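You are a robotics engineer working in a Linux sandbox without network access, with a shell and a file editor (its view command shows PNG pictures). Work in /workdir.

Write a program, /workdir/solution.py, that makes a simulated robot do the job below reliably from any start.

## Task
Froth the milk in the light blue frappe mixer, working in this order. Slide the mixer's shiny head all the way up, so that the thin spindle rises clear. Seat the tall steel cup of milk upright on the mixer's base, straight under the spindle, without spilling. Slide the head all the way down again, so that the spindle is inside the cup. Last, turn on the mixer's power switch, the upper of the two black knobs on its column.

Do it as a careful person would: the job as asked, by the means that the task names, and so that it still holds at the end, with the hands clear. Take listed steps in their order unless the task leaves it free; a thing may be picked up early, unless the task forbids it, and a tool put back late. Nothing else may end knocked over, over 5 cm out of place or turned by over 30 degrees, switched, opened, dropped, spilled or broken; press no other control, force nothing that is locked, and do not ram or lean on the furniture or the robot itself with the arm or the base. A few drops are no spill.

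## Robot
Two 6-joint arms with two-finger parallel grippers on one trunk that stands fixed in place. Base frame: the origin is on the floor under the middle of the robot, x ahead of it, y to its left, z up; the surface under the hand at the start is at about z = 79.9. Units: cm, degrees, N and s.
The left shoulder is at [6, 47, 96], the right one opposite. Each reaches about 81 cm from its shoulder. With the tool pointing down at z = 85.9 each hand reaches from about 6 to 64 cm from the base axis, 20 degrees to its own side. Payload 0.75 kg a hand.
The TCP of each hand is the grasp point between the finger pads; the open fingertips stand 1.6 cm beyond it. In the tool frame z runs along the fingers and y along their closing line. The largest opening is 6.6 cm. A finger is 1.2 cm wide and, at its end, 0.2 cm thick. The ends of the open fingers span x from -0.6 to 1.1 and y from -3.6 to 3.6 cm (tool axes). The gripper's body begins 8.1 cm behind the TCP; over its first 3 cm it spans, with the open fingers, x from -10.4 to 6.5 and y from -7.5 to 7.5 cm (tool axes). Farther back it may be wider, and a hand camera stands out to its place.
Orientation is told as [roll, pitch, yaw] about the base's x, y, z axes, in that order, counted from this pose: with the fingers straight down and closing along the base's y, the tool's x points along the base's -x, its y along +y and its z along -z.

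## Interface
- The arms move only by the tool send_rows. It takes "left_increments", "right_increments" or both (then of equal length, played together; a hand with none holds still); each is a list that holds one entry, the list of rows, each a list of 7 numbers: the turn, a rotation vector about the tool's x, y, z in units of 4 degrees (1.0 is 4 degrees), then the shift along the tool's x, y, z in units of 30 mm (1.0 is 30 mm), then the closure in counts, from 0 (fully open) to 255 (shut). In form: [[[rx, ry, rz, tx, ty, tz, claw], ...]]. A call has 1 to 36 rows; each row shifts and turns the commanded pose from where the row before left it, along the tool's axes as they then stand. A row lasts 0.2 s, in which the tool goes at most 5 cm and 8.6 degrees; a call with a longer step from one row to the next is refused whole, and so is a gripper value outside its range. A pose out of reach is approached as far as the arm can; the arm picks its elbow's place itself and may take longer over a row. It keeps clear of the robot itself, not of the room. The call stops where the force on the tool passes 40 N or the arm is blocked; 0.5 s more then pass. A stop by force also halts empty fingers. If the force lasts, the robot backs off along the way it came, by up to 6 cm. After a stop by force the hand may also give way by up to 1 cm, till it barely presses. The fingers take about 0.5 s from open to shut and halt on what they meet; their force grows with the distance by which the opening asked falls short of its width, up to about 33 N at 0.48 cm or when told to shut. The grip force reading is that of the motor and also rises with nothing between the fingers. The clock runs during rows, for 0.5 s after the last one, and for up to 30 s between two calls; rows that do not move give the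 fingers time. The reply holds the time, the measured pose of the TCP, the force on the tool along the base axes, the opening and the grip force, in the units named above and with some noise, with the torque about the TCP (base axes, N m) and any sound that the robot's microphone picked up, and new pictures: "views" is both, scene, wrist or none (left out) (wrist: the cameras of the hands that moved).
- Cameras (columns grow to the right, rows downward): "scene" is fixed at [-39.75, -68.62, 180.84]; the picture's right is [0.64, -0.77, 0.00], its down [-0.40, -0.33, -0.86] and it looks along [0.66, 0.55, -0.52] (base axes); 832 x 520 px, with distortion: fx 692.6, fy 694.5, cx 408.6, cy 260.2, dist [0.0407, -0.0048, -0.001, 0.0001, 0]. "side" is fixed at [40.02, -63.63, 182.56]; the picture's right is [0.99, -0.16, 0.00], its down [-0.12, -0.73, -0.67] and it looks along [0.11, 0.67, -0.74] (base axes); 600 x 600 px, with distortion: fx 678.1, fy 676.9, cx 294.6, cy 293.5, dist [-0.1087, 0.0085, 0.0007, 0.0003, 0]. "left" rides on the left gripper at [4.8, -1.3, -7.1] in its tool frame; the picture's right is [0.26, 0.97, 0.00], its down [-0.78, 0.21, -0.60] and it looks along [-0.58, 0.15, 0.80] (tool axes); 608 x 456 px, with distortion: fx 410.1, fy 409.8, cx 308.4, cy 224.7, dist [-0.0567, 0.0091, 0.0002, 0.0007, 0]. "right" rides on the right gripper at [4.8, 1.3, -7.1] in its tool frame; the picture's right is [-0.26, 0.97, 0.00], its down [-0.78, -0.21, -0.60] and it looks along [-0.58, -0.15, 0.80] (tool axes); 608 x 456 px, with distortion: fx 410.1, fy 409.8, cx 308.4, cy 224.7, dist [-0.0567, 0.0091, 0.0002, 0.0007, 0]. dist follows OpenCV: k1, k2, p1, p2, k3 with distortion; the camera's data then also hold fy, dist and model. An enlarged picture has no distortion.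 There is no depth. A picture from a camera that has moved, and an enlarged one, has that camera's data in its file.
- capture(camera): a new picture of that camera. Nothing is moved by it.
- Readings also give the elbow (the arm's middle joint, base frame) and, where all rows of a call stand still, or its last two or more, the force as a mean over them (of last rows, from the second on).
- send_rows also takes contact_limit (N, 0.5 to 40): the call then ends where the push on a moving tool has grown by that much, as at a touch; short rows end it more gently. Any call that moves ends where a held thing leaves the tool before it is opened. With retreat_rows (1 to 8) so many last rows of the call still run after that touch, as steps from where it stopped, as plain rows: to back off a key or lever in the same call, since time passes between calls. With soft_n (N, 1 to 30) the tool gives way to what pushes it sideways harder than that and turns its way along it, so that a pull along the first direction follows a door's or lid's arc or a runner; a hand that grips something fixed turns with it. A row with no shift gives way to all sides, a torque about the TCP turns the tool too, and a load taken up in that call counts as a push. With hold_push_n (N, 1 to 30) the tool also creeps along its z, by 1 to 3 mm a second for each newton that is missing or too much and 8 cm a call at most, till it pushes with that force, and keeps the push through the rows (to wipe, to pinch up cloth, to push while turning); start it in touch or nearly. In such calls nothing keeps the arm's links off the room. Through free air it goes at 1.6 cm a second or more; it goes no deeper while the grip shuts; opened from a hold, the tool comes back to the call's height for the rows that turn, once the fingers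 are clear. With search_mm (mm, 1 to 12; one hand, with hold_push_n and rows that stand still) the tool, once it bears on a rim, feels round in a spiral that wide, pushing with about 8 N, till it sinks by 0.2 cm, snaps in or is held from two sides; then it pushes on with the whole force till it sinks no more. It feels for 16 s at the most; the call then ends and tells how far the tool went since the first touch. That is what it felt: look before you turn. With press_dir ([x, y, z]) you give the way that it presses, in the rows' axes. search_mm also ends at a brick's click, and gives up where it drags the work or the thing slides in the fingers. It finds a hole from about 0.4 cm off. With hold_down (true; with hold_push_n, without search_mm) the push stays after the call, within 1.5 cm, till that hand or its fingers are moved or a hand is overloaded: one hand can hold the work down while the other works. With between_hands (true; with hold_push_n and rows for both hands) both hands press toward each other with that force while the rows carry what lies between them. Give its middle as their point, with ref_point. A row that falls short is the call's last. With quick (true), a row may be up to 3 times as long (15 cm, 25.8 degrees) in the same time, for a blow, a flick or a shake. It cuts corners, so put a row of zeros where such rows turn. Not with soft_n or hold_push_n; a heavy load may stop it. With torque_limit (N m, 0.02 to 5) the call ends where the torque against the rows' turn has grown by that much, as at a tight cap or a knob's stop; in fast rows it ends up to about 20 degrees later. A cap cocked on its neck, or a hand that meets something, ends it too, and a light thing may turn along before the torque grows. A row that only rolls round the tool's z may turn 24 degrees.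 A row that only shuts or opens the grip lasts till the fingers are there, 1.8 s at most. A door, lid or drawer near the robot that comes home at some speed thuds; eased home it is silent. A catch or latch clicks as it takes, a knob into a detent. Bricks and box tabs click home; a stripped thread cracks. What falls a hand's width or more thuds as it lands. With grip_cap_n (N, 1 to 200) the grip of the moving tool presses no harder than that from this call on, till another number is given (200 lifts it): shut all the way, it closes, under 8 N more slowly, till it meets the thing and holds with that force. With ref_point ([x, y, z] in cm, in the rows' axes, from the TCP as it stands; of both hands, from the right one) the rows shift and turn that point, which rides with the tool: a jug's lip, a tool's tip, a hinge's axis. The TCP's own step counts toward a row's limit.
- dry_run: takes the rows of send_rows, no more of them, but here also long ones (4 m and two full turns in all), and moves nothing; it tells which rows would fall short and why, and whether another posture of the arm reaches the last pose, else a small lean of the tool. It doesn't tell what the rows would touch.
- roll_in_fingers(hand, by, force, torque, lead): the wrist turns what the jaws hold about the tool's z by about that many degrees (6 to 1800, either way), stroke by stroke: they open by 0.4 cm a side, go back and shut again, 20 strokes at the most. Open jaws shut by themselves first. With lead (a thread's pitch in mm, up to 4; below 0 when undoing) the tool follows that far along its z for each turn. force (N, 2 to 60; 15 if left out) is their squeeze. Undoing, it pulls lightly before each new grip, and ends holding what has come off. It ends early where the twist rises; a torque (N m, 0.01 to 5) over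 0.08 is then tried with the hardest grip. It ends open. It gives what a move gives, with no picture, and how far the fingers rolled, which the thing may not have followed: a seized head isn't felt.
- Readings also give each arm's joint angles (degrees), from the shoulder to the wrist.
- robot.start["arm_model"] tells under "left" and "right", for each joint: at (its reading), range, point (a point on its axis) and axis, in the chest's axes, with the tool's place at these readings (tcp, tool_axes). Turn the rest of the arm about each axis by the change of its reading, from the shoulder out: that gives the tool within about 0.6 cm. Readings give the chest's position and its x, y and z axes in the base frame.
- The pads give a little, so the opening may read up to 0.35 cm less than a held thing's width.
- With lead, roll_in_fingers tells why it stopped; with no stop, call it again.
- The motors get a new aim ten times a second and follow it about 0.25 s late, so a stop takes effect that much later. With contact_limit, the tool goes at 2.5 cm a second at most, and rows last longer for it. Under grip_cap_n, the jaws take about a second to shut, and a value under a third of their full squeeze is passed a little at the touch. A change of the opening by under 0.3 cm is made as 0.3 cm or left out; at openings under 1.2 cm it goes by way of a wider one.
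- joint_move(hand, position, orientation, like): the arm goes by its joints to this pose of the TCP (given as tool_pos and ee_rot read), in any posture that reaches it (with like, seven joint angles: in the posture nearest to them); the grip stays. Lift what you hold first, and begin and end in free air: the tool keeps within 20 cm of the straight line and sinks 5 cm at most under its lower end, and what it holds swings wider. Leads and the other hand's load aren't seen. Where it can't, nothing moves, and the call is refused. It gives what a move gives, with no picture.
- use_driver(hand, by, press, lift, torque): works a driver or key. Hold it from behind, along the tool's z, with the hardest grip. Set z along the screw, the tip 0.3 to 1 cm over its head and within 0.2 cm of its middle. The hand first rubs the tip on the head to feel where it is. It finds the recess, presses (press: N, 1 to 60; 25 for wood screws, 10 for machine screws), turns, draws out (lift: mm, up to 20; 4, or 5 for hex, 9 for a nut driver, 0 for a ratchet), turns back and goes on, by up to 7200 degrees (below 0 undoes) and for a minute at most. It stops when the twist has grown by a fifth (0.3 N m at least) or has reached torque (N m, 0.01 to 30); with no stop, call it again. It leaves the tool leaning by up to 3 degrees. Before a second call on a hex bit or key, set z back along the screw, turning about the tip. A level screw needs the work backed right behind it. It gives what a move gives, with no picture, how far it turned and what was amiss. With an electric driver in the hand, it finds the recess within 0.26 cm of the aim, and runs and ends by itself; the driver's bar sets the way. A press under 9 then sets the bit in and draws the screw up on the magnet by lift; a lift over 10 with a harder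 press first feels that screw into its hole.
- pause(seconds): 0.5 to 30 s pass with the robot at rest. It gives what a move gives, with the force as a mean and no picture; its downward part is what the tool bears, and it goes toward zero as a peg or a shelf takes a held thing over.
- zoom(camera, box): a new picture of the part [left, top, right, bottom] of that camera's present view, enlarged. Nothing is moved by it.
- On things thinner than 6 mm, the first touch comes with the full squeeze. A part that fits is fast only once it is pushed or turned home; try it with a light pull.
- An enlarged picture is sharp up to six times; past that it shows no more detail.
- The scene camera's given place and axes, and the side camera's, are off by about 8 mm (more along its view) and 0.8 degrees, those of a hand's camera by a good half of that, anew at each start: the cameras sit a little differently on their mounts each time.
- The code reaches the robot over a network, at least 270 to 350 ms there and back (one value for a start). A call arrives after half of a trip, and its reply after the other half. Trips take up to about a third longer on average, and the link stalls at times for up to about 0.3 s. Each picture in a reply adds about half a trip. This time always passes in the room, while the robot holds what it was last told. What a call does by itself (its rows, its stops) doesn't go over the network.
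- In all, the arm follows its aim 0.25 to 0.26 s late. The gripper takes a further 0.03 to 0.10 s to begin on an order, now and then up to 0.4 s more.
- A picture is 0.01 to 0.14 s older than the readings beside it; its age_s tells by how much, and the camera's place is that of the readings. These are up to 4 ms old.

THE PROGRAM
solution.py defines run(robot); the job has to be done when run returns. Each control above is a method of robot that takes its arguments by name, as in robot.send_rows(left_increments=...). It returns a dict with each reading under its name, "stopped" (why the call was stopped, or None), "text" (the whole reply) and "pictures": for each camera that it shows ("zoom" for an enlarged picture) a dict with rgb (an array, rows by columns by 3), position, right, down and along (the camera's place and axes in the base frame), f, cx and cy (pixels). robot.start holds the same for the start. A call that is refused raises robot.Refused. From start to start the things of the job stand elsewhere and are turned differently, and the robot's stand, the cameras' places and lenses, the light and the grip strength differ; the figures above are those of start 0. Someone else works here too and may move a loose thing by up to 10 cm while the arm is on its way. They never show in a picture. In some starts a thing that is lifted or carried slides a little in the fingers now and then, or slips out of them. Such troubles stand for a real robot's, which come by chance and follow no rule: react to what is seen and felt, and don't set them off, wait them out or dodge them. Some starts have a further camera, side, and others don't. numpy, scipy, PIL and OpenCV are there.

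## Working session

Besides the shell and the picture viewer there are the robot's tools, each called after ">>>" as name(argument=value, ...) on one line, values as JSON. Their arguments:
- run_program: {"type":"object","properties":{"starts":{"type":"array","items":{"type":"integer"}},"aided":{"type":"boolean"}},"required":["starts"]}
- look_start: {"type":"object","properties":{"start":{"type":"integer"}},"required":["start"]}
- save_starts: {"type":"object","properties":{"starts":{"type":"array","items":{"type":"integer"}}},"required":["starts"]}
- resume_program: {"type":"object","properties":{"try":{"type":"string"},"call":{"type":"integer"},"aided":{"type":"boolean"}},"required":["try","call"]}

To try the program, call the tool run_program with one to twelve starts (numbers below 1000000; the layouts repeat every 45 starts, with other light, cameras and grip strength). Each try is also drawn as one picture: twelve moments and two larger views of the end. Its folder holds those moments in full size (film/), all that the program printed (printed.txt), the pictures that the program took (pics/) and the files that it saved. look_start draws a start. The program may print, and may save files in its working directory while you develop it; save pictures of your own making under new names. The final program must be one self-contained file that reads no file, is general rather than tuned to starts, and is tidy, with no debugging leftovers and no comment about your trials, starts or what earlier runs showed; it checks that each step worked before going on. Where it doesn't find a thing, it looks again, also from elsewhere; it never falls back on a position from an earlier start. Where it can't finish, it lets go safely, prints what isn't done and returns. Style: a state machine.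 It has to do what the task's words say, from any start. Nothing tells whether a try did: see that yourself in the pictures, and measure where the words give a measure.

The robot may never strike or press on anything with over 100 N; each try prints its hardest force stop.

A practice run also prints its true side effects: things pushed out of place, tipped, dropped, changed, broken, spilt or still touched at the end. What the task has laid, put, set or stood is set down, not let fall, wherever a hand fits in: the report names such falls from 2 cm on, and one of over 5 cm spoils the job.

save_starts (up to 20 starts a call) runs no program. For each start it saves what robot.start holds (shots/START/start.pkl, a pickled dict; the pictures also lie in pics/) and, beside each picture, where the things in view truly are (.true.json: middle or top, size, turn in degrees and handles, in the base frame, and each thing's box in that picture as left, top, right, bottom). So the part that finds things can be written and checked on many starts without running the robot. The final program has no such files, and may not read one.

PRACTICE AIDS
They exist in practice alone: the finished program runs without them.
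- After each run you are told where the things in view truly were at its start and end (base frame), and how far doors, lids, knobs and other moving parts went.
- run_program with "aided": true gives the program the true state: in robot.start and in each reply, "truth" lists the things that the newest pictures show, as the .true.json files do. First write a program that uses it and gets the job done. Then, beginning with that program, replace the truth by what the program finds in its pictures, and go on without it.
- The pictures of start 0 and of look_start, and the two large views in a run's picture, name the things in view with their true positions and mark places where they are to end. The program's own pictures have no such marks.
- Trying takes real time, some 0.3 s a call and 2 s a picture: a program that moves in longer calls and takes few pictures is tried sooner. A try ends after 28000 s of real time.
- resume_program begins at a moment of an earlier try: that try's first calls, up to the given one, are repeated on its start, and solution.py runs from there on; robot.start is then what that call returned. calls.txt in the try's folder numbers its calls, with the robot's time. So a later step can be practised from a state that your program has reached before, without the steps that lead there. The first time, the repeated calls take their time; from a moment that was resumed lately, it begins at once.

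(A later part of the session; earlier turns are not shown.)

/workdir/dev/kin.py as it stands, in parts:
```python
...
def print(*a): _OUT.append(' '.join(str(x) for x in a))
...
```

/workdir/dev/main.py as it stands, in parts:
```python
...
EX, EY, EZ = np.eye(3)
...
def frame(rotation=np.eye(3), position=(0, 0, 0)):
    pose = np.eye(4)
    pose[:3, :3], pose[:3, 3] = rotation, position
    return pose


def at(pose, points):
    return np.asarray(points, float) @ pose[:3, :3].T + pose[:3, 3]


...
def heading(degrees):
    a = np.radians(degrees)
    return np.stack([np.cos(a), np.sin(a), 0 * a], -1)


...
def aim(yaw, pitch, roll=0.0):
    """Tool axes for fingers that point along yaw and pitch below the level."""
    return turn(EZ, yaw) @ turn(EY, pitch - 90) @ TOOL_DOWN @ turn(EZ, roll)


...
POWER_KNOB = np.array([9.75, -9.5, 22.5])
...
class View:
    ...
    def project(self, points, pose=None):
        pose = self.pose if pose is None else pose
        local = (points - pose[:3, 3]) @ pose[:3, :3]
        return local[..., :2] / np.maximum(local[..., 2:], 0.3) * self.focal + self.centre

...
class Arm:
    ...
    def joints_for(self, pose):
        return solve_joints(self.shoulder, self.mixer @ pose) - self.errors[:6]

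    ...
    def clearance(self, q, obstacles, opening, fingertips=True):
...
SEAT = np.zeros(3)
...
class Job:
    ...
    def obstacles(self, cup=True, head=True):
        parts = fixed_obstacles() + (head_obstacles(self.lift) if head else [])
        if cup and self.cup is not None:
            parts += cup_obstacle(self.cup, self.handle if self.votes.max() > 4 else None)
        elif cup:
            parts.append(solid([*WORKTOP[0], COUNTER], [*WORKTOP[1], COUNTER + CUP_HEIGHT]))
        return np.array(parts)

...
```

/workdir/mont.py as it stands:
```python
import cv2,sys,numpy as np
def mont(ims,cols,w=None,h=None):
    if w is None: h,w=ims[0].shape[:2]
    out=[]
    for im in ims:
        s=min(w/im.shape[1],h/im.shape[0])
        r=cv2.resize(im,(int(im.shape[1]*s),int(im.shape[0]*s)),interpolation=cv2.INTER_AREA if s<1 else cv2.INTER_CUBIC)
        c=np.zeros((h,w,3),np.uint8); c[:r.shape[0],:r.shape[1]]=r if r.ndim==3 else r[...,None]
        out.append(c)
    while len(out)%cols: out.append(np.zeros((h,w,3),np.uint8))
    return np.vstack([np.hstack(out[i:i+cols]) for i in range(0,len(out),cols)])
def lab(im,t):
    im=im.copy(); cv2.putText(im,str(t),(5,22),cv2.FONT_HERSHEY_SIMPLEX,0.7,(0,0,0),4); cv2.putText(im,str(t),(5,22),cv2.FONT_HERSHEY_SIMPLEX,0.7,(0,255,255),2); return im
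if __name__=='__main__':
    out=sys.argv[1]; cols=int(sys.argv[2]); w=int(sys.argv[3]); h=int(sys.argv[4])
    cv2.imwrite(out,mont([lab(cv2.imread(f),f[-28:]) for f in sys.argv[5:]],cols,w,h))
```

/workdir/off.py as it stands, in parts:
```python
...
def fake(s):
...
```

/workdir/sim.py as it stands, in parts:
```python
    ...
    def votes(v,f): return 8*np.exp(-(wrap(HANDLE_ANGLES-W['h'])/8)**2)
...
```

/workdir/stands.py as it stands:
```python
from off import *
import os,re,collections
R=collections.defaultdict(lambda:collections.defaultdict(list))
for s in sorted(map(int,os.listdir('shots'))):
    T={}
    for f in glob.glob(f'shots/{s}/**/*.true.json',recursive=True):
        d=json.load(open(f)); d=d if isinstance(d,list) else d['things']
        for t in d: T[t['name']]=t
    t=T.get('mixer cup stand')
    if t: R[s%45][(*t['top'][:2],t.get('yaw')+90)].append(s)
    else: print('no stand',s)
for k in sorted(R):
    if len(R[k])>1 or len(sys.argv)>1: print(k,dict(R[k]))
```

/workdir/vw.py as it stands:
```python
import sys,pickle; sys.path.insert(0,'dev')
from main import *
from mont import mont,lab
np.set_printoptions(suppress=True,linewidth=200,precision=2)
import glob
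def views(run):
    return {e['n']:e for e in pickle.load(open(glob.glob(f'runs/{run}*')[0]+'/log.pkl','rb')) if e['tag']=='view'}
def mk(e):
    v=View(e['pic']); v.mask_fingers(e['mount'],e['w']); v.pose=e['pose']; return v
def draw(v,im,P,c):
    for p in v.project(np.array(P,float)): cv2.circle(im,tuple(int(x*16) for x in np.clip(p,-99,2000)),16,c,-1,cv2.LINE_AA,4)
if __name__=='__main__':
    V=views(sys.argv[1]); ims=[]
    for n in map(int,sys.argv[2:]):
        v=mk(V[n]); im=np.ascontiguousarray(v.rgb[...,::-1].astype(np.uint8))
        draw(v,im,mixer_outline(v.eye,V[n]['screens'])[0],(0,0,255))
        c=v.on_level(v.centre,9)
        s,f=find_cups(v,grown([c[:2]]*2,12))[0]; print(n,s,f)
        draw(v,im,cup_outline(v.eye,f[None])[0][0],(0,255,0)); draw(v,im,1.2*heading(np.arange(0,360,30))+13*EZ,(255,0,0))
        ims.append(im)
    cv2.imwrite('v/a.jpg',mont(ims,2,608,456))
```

```bash
cd /workdir && python3 stands.py; python3 - <<'E'
from off import *
import os
P=set()
for s in sorted(map(int,os.listdir('shots'))):
    try: j=fake(s)
    except KeyError: continue
    a=j.arms[0]; P.add(tuple(at(inv(a.mixer),[0,0,0])[:2].round().astype(int).tolist()))
print(sorted(P,key=lambda p:p[1]))
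E
```

```text
no stand 505
2 {(67.9, -13.1, 5.0): [2], (68.9, -23.1, 5.0): [542]}
18 {(66.5, 35.7, 7.0): [18, 108, 243, 558], (63.4, 20.2, 7.0): [63, 153, 198, 288, 513, 1008]}
19 {(65.3, -9.3, -3.0): [19, 559], (63.9, -39.3, -3.0): [514]}
22 {(61.5, 3.8, -2.0): [22, 517], (61.1, -6.2, -2.0): [562, 1012]}
25 {(63.6, -6.3, 2.0): [25], (63.1, 3.7, 2.0): [520, 565, 1015]}
27 {(67.2, -4.5, -6.0): [27, 522], (66.1, -14.5, -6.0): [567, 1017]}
30 {(68.9, -10.8, 1.0): [30], (64.0, -15.9, 1.0): [525, 570]}
31 {(73.4, -17.8, 5.0): [31, 571], (68.0, -13.2, 5.0): [526]}
[(-69, -29), (-70, -28), (-65, -12), (-61, -6), (-67, -3), (-61, -3), (-63, -3), (-63, -1), (-64, -1), (-62, -1), (-65, -1), (-62, 0), (-63, 0), (-61, 1), (-60, 1), (-61, 3), (-59, 3), (-70, 4), (-61, 4), (-63, 5), (-61, 6), (-66, 6), (-64, 6), (-65, 7), (-67, 7), (-63, 7), (-66, 7), (-64, 7), (-63, 9), (-66, 9), (-64, 9), (-69, 12), (-66, 14), (-65, 15), (-66, 15), (-66, 17), (-64, 17), (-65, 17), (-67, 19), (-66, 19), (-70, 20), (-68, 21), (-70, 22), (-68, 23), (-72, 24), (-67, 27), (-66, 29), (-66, 36)]
```

```bash
cd /workdir && cat > kn6.py <<'E'
import os; os.environ['OMP_NUM_THREADS']=os.environ['OPENBLAS_NUM_THREADS']='1'
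from off import *
import multiprocessing as mp
j=fake(int(sys.argv[1])); j.cup=SEAT; j.votes[:]=0; j.votes[30]=9; a=j.arms[0]; ob=j.obstacles(); print(a.root)
def one(tip):
    R=[]
    for yaw,pitch,roll in itertools.product(range(-20,20,2),range(-45,30,5),range(0,360,10)):
        ax=aim(yaw,pitch,roll); P=frame(ax,np.array(tip)-ax@[0.4,0,1.5]); d=norm(at(P,-20*EZ)-a.root)
        if d<60.3: R.append((d,a.clearance(a.joints_for(P),ob,0,False),yaw,pitch,roll))
    R=np.array(R); out=str(tip)
    for lim in (58.2,59.3,60.1):
        r=R[R[:,0]<lim]; out+='\n %s %s'%(lim,' '.join(map(str,r[np.argsort(-r[:,1])[:3]])))
    return out
for o in mp.Pool().map(one,[(7.9,-8.8,24),(7.9,-10.1,24),(7.9,-11,23.2),(7.9,-10.2,21),(7.9,-8.9,21),(7.9,-8,21.8)]): print(o)
E
python3 kn6.py 1008; python3 - <<'E'
import cv2,glob
f=sorted(glob.glob('/workdir/runs/033_start1008/film/*')); print(f)
ims=[cv2.imread(x) for x in f if x.endswith('png')]; print(ims[0].shape)
h,w=ims[0].shape[:2]
import numpy as np
c=[cv2.resize(ims[k][int(.3*h):int(.85*h),int(.25*w):int(.75*w)],None,fx=2,fy=2,interpolation=cv2.INTER_CUBIC) for k in (2,3,4,10)]
cv2.imwrite('/workdir/v/a.jpg',np.vstack([np.hstack(c[:2]),np.hstack(c[2:])]))
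E
```

```text
[-53.79  33.46  12.2 ]
(7.9, -8.8, 24)
 58.2 [ 58.17  -1.31  -6.   -20.   150.  ] [ 57.86  -1.36 -10.   -25.   160.  ] [ 57.83  -1.51 -10.   -25.   170.  ]
 59.3 [ 59.06  -0.7   -4.   -25.   160.  ] [ 59.1   -0.77  -2.   -20.   150.  ] [ 59.18  -0.85   0.   -20.   240.  ]
 60.1 [ 60.02  -0.23   0.   -25.   150.  ] [ 59.68  -0.53   2.   -20.   240.  ] [ 59.71  -0.58  -4.   -30.   160.  ]
(7.9, -10.1, 24)
 58.2 [ 58.04  -0.85 -14.   -25.   160.  ] [ 57.86  -1.15 -12.   -20.   150.  ] [ 57.73  -1.2  -16.   -25.   160.  ]
 59.3 [ 59.16  -0.44  -8.   -25.   150.  ] [ 59.1   -0.49 -12.   -30.   160.  ] [ 59.15  -0.53  -4.   -20.   240.  ]
 60.1 [ 59.81   0.12  -8.   -30.   160.  ] [ 60.01   0.06  -4.   -25.   150.  ] [ 60.05   0.04  -2.   -20.   140.  ]
(7.9, -11, 23.2)
 58.2 [ 58.07  -0.64 -14.   -20.   150.  ] [ 58.    -0.65 -18.   -25.   170.  ] [ 57.74  -0.67 -20.   -25.   170.  ]
 59.3 [ 59.07   0.17 -16.   -30.   170.  ] [ 58.97   0.13 -12.   -25.   160.  ] [ 59.23   0.08  -8.   -20.   150.  ]
 60.1 [ 60.06   0.74 -10.   -30.   160.  ] [ 59.86   0.5   -4.   -15.   140.  ] [ 59.76   0.43  -8.   -25.   150.  ]
(7.9, -10.2, 21)
 58.2 [ 58.02   0.38 -14.   -25.    80.  ] [ 58.14   0.31  -8.   -15.   160.  ] [ 58.15   0.3  -10.   -20.    70.  ]
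 59.3 [ 59.14   0.83 -12.   -30.    80.  ] [ 59.12   0.81  -8.   -25.    70.  ] [ 59.12   0.81  -8.   -25.   170.  ]
 60.1 [ 59.92   1.28  -2.   -20.   160.  ] [ 59.94   1.17  -2.   -20.    60.  ] [ 59.96   1.15  -4.   -25.   170.  ]
(7.9, -8.9, 21)
 58.2 [ 57.86   0.14 -10.   -25.    80.  ] [ 57.97  -0.01 -14.   -30.    90.  ] [ 58.1   -0.06  -6.   -20.    70.  ]
 59.3 [ 59.07   0.53  -4.   -25.    70.  ] [ 59.02   0.45  -8.   -30.    90.  ] [ 58.64   0.45 -10.   -30.    90.  ]
 60.1 [ 60.02   1.02   0.   -25.    70.  ] [ 59.8   1.   -4.  -30.   80. ] [ 59.54   0.91  -2.   -25.    70.  ]
(7.9, -8, 21.8)
 58.2 [ 58.02  -0.38 -10.   -30.    90.  ] [ 58.05  -0.42  -6.   -25.    80.  ] [ 57.64  -0.48  -8.   -25.    80.  ]
 59.3 [ 59.15   0.09  -4.   -30.    80.  ] [ 58.91   0.01  -2.   -25.    70.  ] [ 59.27  -0.07  -8.   -35.    90.  ]
 60.1 [ 60.02   0.35  -4.   -35.    90.  ] [ 60.     0.29   0.   -30.    70.  ] [ 60.04   0.28   0.   -30.    80.  ]
['/workdir/runs/033_start1008/film/00_0s.png', '/workdir/runs/033_start1008/film/01_9s.png', '/workdir/runs/033_start1008/film/02_28s.png', '/workdir/runs/033_start1008/film/03_41s.png', '/workdir/runs/033_start1008/film/04_60s.png', '/workdir/runs/033_start1008/film/05_73s.png', '/workdir/runs/033_start1008/film/06_94s.png', '/workdir/runs/033_start1008/film/07_106s.png', '/workdir/runs/033_start1008/film/08_134s.png', '/workdir/runs/033_start1008/film/09_153s.png', '/workdir/runs/033_start1008/film/10_181s.png', '/workdir/runs/033_start1008/film/11_197s.png']
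(400, 640, 3)
```

View /workdir/v/a.jpg

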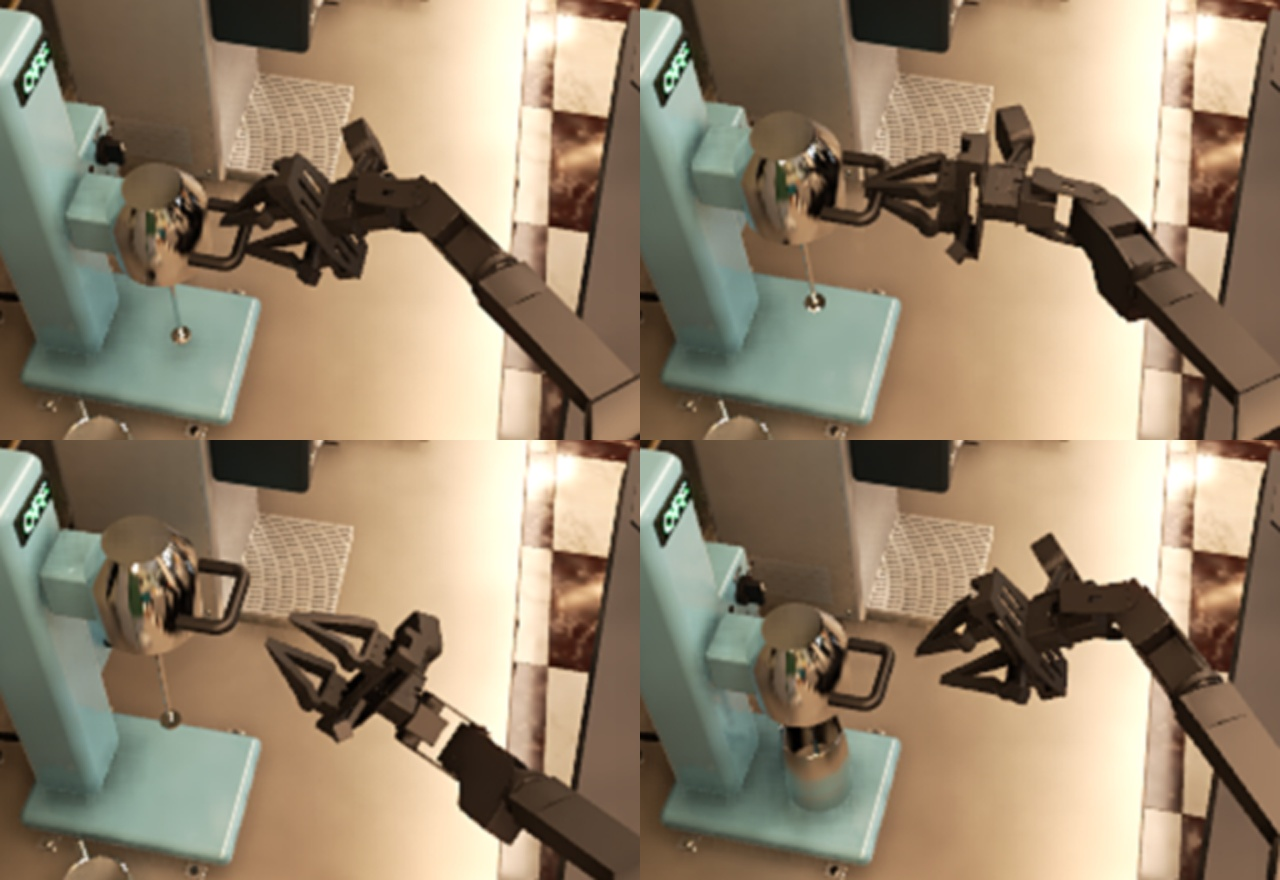

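```bash
cd /workdir && python3 - <<'E'
from vw import *
V=views('034_start1008'); W=views('034_start1010'); ims=[]
for e in (V[15],V[14],W[max(W)-1]):
    v=mk(e); im=np.ascontiguousarray(v.rgb[...,::-1].astype(np.uint8))
    for r,z in ((5,20),(5,19),(5,27),(4,30)): draw(v,im,r*heading(np.arange(0,360,8))+z*EZ,(0,255,0) if z!=19 else (0,0,255))
    ims.append(im[::-1,::-1])
c=v.project(POWER_KNOB-EX).astype(int); crop=(255*(v.rgb[c[1]-42:c[1]+42,c[0]-56:c[0]+56,::-1]/255)**0.5).astype(np.uint8)
ims.append(cv2.resize(crop,(608,456),interpolation=cv2.INTER_CUBIC)[::-1,::-1]); print(v.eye)
cv2.imwrite('v/a.jpg',mont([np.ascontiguousarray(i) for i in ims],2,608,456))
E
```

```text
[-18.88 -14.1   26.65]
```

View /workdir/v/a.jpg

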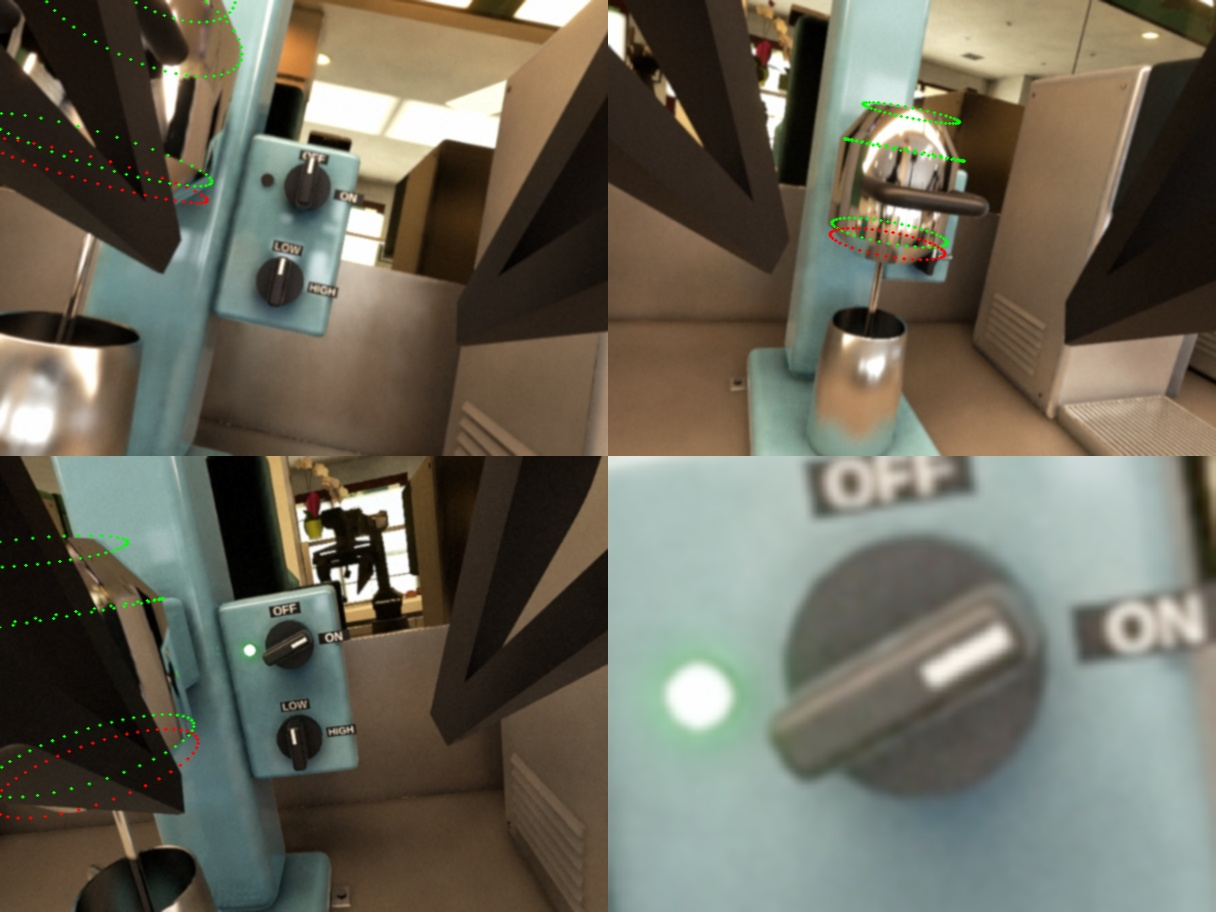

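```bash
cd /workdir && ls && wc -l src/*.py && cat src/a_geometry.py src/b_shapes.py
```

```text
an1.py
an10.py
an11.py
an12.py
an13.py
an14.py
an2.py
an20.py
an3.py
an4.py
an5.py
an6.py
an7.py
an8.py
an9.py
build.sh
dev
e1.py
e2.py
e3.py
ed.py
hc.py
kn.py
kn2.py
kn3.py
kn4.py
kn5.py
kn6.py
mont.py
mv.py
o.sh
off.py
off2.py
off3.py
off4.py
p.sh
pics
rel.py
runs
shots
sim.py
sl.py
sm.py
solution.py
src
st.py
st2.py
stands.py
start0
summ.py
t1.py
t2.py
t3.py
t4.py
t5.py
tri.py
v
vw.py
   94 src/a_geometry.py
  104 src/b_shapes.py
  333 src/c_vision.py
  373 src/d_arm.py
  157 src/e_plans.py
  427 src/f_job.py
 1488 total
"""Froth the milk in the frappe mixer: head up, cup under the spindle, head down, power on.

All places are told in the mixer's frame: the origin lies on its base under the spindle, x points
from the spindle to the column, y to the left and z up. Units are cm, degrees and N.
"""
import contextlib
import enum
import itertools
import math

import cv2
import numpy as np
from numpy.linalg import inv, norm
from scipy.optimize import least_squares
from scipy.spatial.transform import Rotation

# ---------------------------------------------------------------------------- geometry

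EX, EY, EZ = np.eye(3)
TOOL_DOWN = np.diag([-1.0, 1.0, -1.0])


def unit(v):
    return v / np.maximum(norm(v, axis=-1, keepdims=True), 1e-9)


def turn(axis, degrees):
    return Rotation.from_rotvec(np.radians(degrees) * np.asarray(axis, float)).as_matrix()


def frame(rotation=np.eye(3), position=(0, 0, 0)):
    pose = np.eye(4)
    pose[:3, :3], pose[:3, 3] = rotation, position
    return pose


def at(pose, points):
    return np.asarray(points, float) @ pose[:3, :3].T + pose[:3, 3]


def shifted(pose, by):
    return frame(pose[:3, :3], pose[:3, 3] + by)


def backed(pose, distance):
    """The tool pose drawn back along its fingers."""
    return shifted(pose, -distance * pose[:3, 2])


def twist(x):
    """The pose for a shift and a rotation vector."""
    return frame(turn(x[3:6], 1), x[:3])


def untwist(pose):
    return np.r_[pose[:3, 3], np.degrees(Rotation.from_matrix(pose[:3, :3]).as_rotvec())]


def heading(degrees):
    a = np.radians(degrees)
    return np.stack([np.cos(a), np.sin(a), 0 * a], -1)


def bearing(v):
    return math.degrees(math.atan2(v[1], v[0]))


def wrap(degrees):
    return (degrees + 180) % 360 - 180


def aim(yaw, pitch, roll=0.0):
    """Tool axes for fingers that point along yaw and pitch below the level."""
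    return turn(EZ, yaw) @ turn(EY, pitch - 90) @ TOOL_DOWN @ turn(EZ, roll)


def ray_entry(eye, points, box):
    """Where the rays from the eye enter a box: 1 at the points, infinite for a miss."""
    ray = points - eye
    ray = np.where(abs(ray) < 1e-9, 1e-9, ray)
    a, b = (box[0] - eye) / ray, (box[1] - eye) / ray
    near, far = np.minimum(a, b).max(-1), np.maximum(a, b).min(-1)
    return np.where((near < far) & (far > 0), near, np.inf)


def grown(box, by):
    return np.array([box[0] - by, box[1] + by])


def square(centre, half):
    """Two corners of a level square round a point."""
    return np.asarray(centre)[:2] + [[-half], [half]]


# ---------------------------------------------------------------------------- shapes

# The mixer's parts as boxes (two corners) and points, with the head down.
BASE = np.array([[-8.1, -8.5, -3.0], [18.0, 8.5, 0.0]])
COLUMN = np.array([[9.0, -4.5, -1.0], [17.0, 4.5, 47.0]])
PANEL = np.array([[10.0, -12.95, 12.0], [16.0, -4.7, 26.0]])
DISPLAY = np.array([[8.9, -3.4, 42.5], [8.9, 3.4, 45.5]])
HEAD = np.array([[-5.0, -5.0, 18.5], [5.0, 5.0, 30.0]])
CARRIAGE = np.array([[0.0, -2.9, 20.0], [9.0, 2.9, 27.0]])
HANDLE = np.array([[-9.5, -4.3, 23.2], [-4.0, 4.3, 24.8]])
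SPINDLE = np.array([[-0.6, -0.6, 1.0], [0.6, 0.6, 20.0]])
FIN = np.array([[-2.4, -0.6, -1.8], [-0.3, 0.6, 1.8]])
BAR = np.array([-8.7, 0.0, 24.0])
POWER_KNOB = np.array([9.75, -9.5, 22.5])
SPEED_KNOB = np.array([9.75, -9.0, 15.45])
LAMP = np.array([9.85, -6.5, 22.5])
KNOB_DISC = 8.85
HEAD_TRAVEL, KNOB_TRAVEL = 12.0, 90.0
COUNTER = -3.0
COUNTER_ABOVE_FLOOR = 80.0
CUP_HEIGHT, CUP_RADIUS, RIM_RADIUS = 11.5, 4.0, 3.31
CUP_WEIGHT = 3.0
HANDLE_ANGLES = np.arange(0, 360, 3)
FULL_OPENING, SHUT = 6.6, 255

# One finger, in the tool's frame, with the hand shut.
FINGER_CORNERS = np.array([[-1.14, 0.24, -1.5], [-0.1, -0.04, 1.52],
                           [0.91, -0.03, 1.52], [1.66, 1.9, -2.5]])
FINGER_HULLS = ([[-0.1, 0, 1.6], [0.9, 0, 1.6], [-2, 0.4, -4], [2.1, 3.1, -5], [-1, 4, -4], [-2, 0, -5]],
                [[-2.2, 0.5, -3.6], [-2.6, 8, -3.6], [2.1, 8, -4], [2.1, 3.1, -5], [-2, 0, -5]])


def both_fingers(points, opening):
    one = np.asarray(points, float) + EY * opening / 2
    return one * [1, -1, 1], one


def finger_outline(eye):
    """Points on the open fingers' outline and their outward normals, in the tool's frame."""
    points, normals = [], []
    for sign, corners in zip((-1, 1), both_fingers(FINGER_CORNERS, FULL_OPENING)):
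        for a, b, count in zip(corners, corners[1:], (12, 6, 12)):
            points.append(a + np.linspace(0.12, 0.88, count)[:, None] * (b - a))
            normals.append(sign * unit(np.cross(b - a, points[-1] - eye)))
    return np.vstack(points), np.vstack(normals)


def box_outline(eye, box, radius):
    """The silhouette of a box with rounded edges."""
    core = grown(box, -radius)
    points, normals = [np.zeros((0, 3))], [np.zeros((0, 3))]
    for k, a, b in itertools.product(range(3), (0, 1), (0, 1)):
        i, j = (k + 1) % 3, (k + 2) % 3
        edge = np.zeros((int(core[1, k] - core[0, k]) + 1, 3))
        edge[:, i], edge[:, j], edge[:, k] = core[a, i], core[b, j], np.linspace(*core[:, k], len(edge))
        normal = unit(np.cross(np.eye(3)[k], edge[0] - eye))
        outward = normal[[i, j]] * [2 * a - 1, 2 * b - 1]
        if outward.prod() > 0:
            normal *= np.sign(outward[0])
            points.append(edge + radius * normal)
            normals.append(np.tile(normal, (len(edge), 1)))
    return np.vstack(points), np.vstack(normals)


def mark_outline(eye):
    """The edges of the dark knobs, lamp and display, with normals that point into them."""
    points, inward = [], []
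    for centre, radius, count in ((POWER_KNOB, 1.7, 16), (SPEED_KNOB, 1.7, 16), (LAMP, 0.48, 6)):
        ring = np.roll(heading(np.arange(count) * 360 / count), 1, -1)
        points.append(centre + radius * ring)
        inward.append(-ring)
    for k, a in itertools.product((1, 2), (0, 1)):
        points.append(np.linspace(*DISPLAY, 6)[1:-1])
        points[-1][:, k] = DISPLAY[a, k]
        inward.append(np.tile((1 - 2 * a) * np.eye(3)[k], (4, 1)))
    points, inward = np.vstack(points), np.vstack(inward)
    normals = unit(np.cross(np.cross(EX, inward), points - eye))
    return points, normals * np.sign((normals * inward).sum(-1, keepdims=True))


def head_boxes(lift):
    return [box + EZ * lift for box in (HEAD, CARRIAGE, HANDLE, SPINDLE)]


def cup_box(foot):
    return foot + np.array([[-CUP_RADIUS, -CUP_RADIUS, 0], [CUP_RADIUS, CUP_RADIUS, CUP_HEIGHT]])


def mixer_outline(eye, screens):
    """Where the eye sees the light blue paint end, leaving out what the screens (boxes) hide."""
    bodies = (BASE, COLUMN, PANEL)
    screens = [*screens, FIN + POWER_KNOB, FIN + SPEED_KNOB]
    parts = [box_outline(eye, box, radius) for box, radius in zip(bodies, (1.5, 1.5, 0.6))]
    kept = []
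    for own, (points, normals) in zip((*bodies, None), (*parts, mark_outline(eye))):
        seen = np.all([ray_entry(eye, points, box) > 1 for box in screens], axis=0)
        for box in bodies:
            if box is not own:
                entry = ray_entry(eye, points + 0.3 * normals, grown(box, -0.15))
                seen &= entry > 0.98 if own is None else np.isinf(entry)
        kept.append(np.c_[points, normals][seen])
    return np.hsplit(np.vstack(kept), 2)
```

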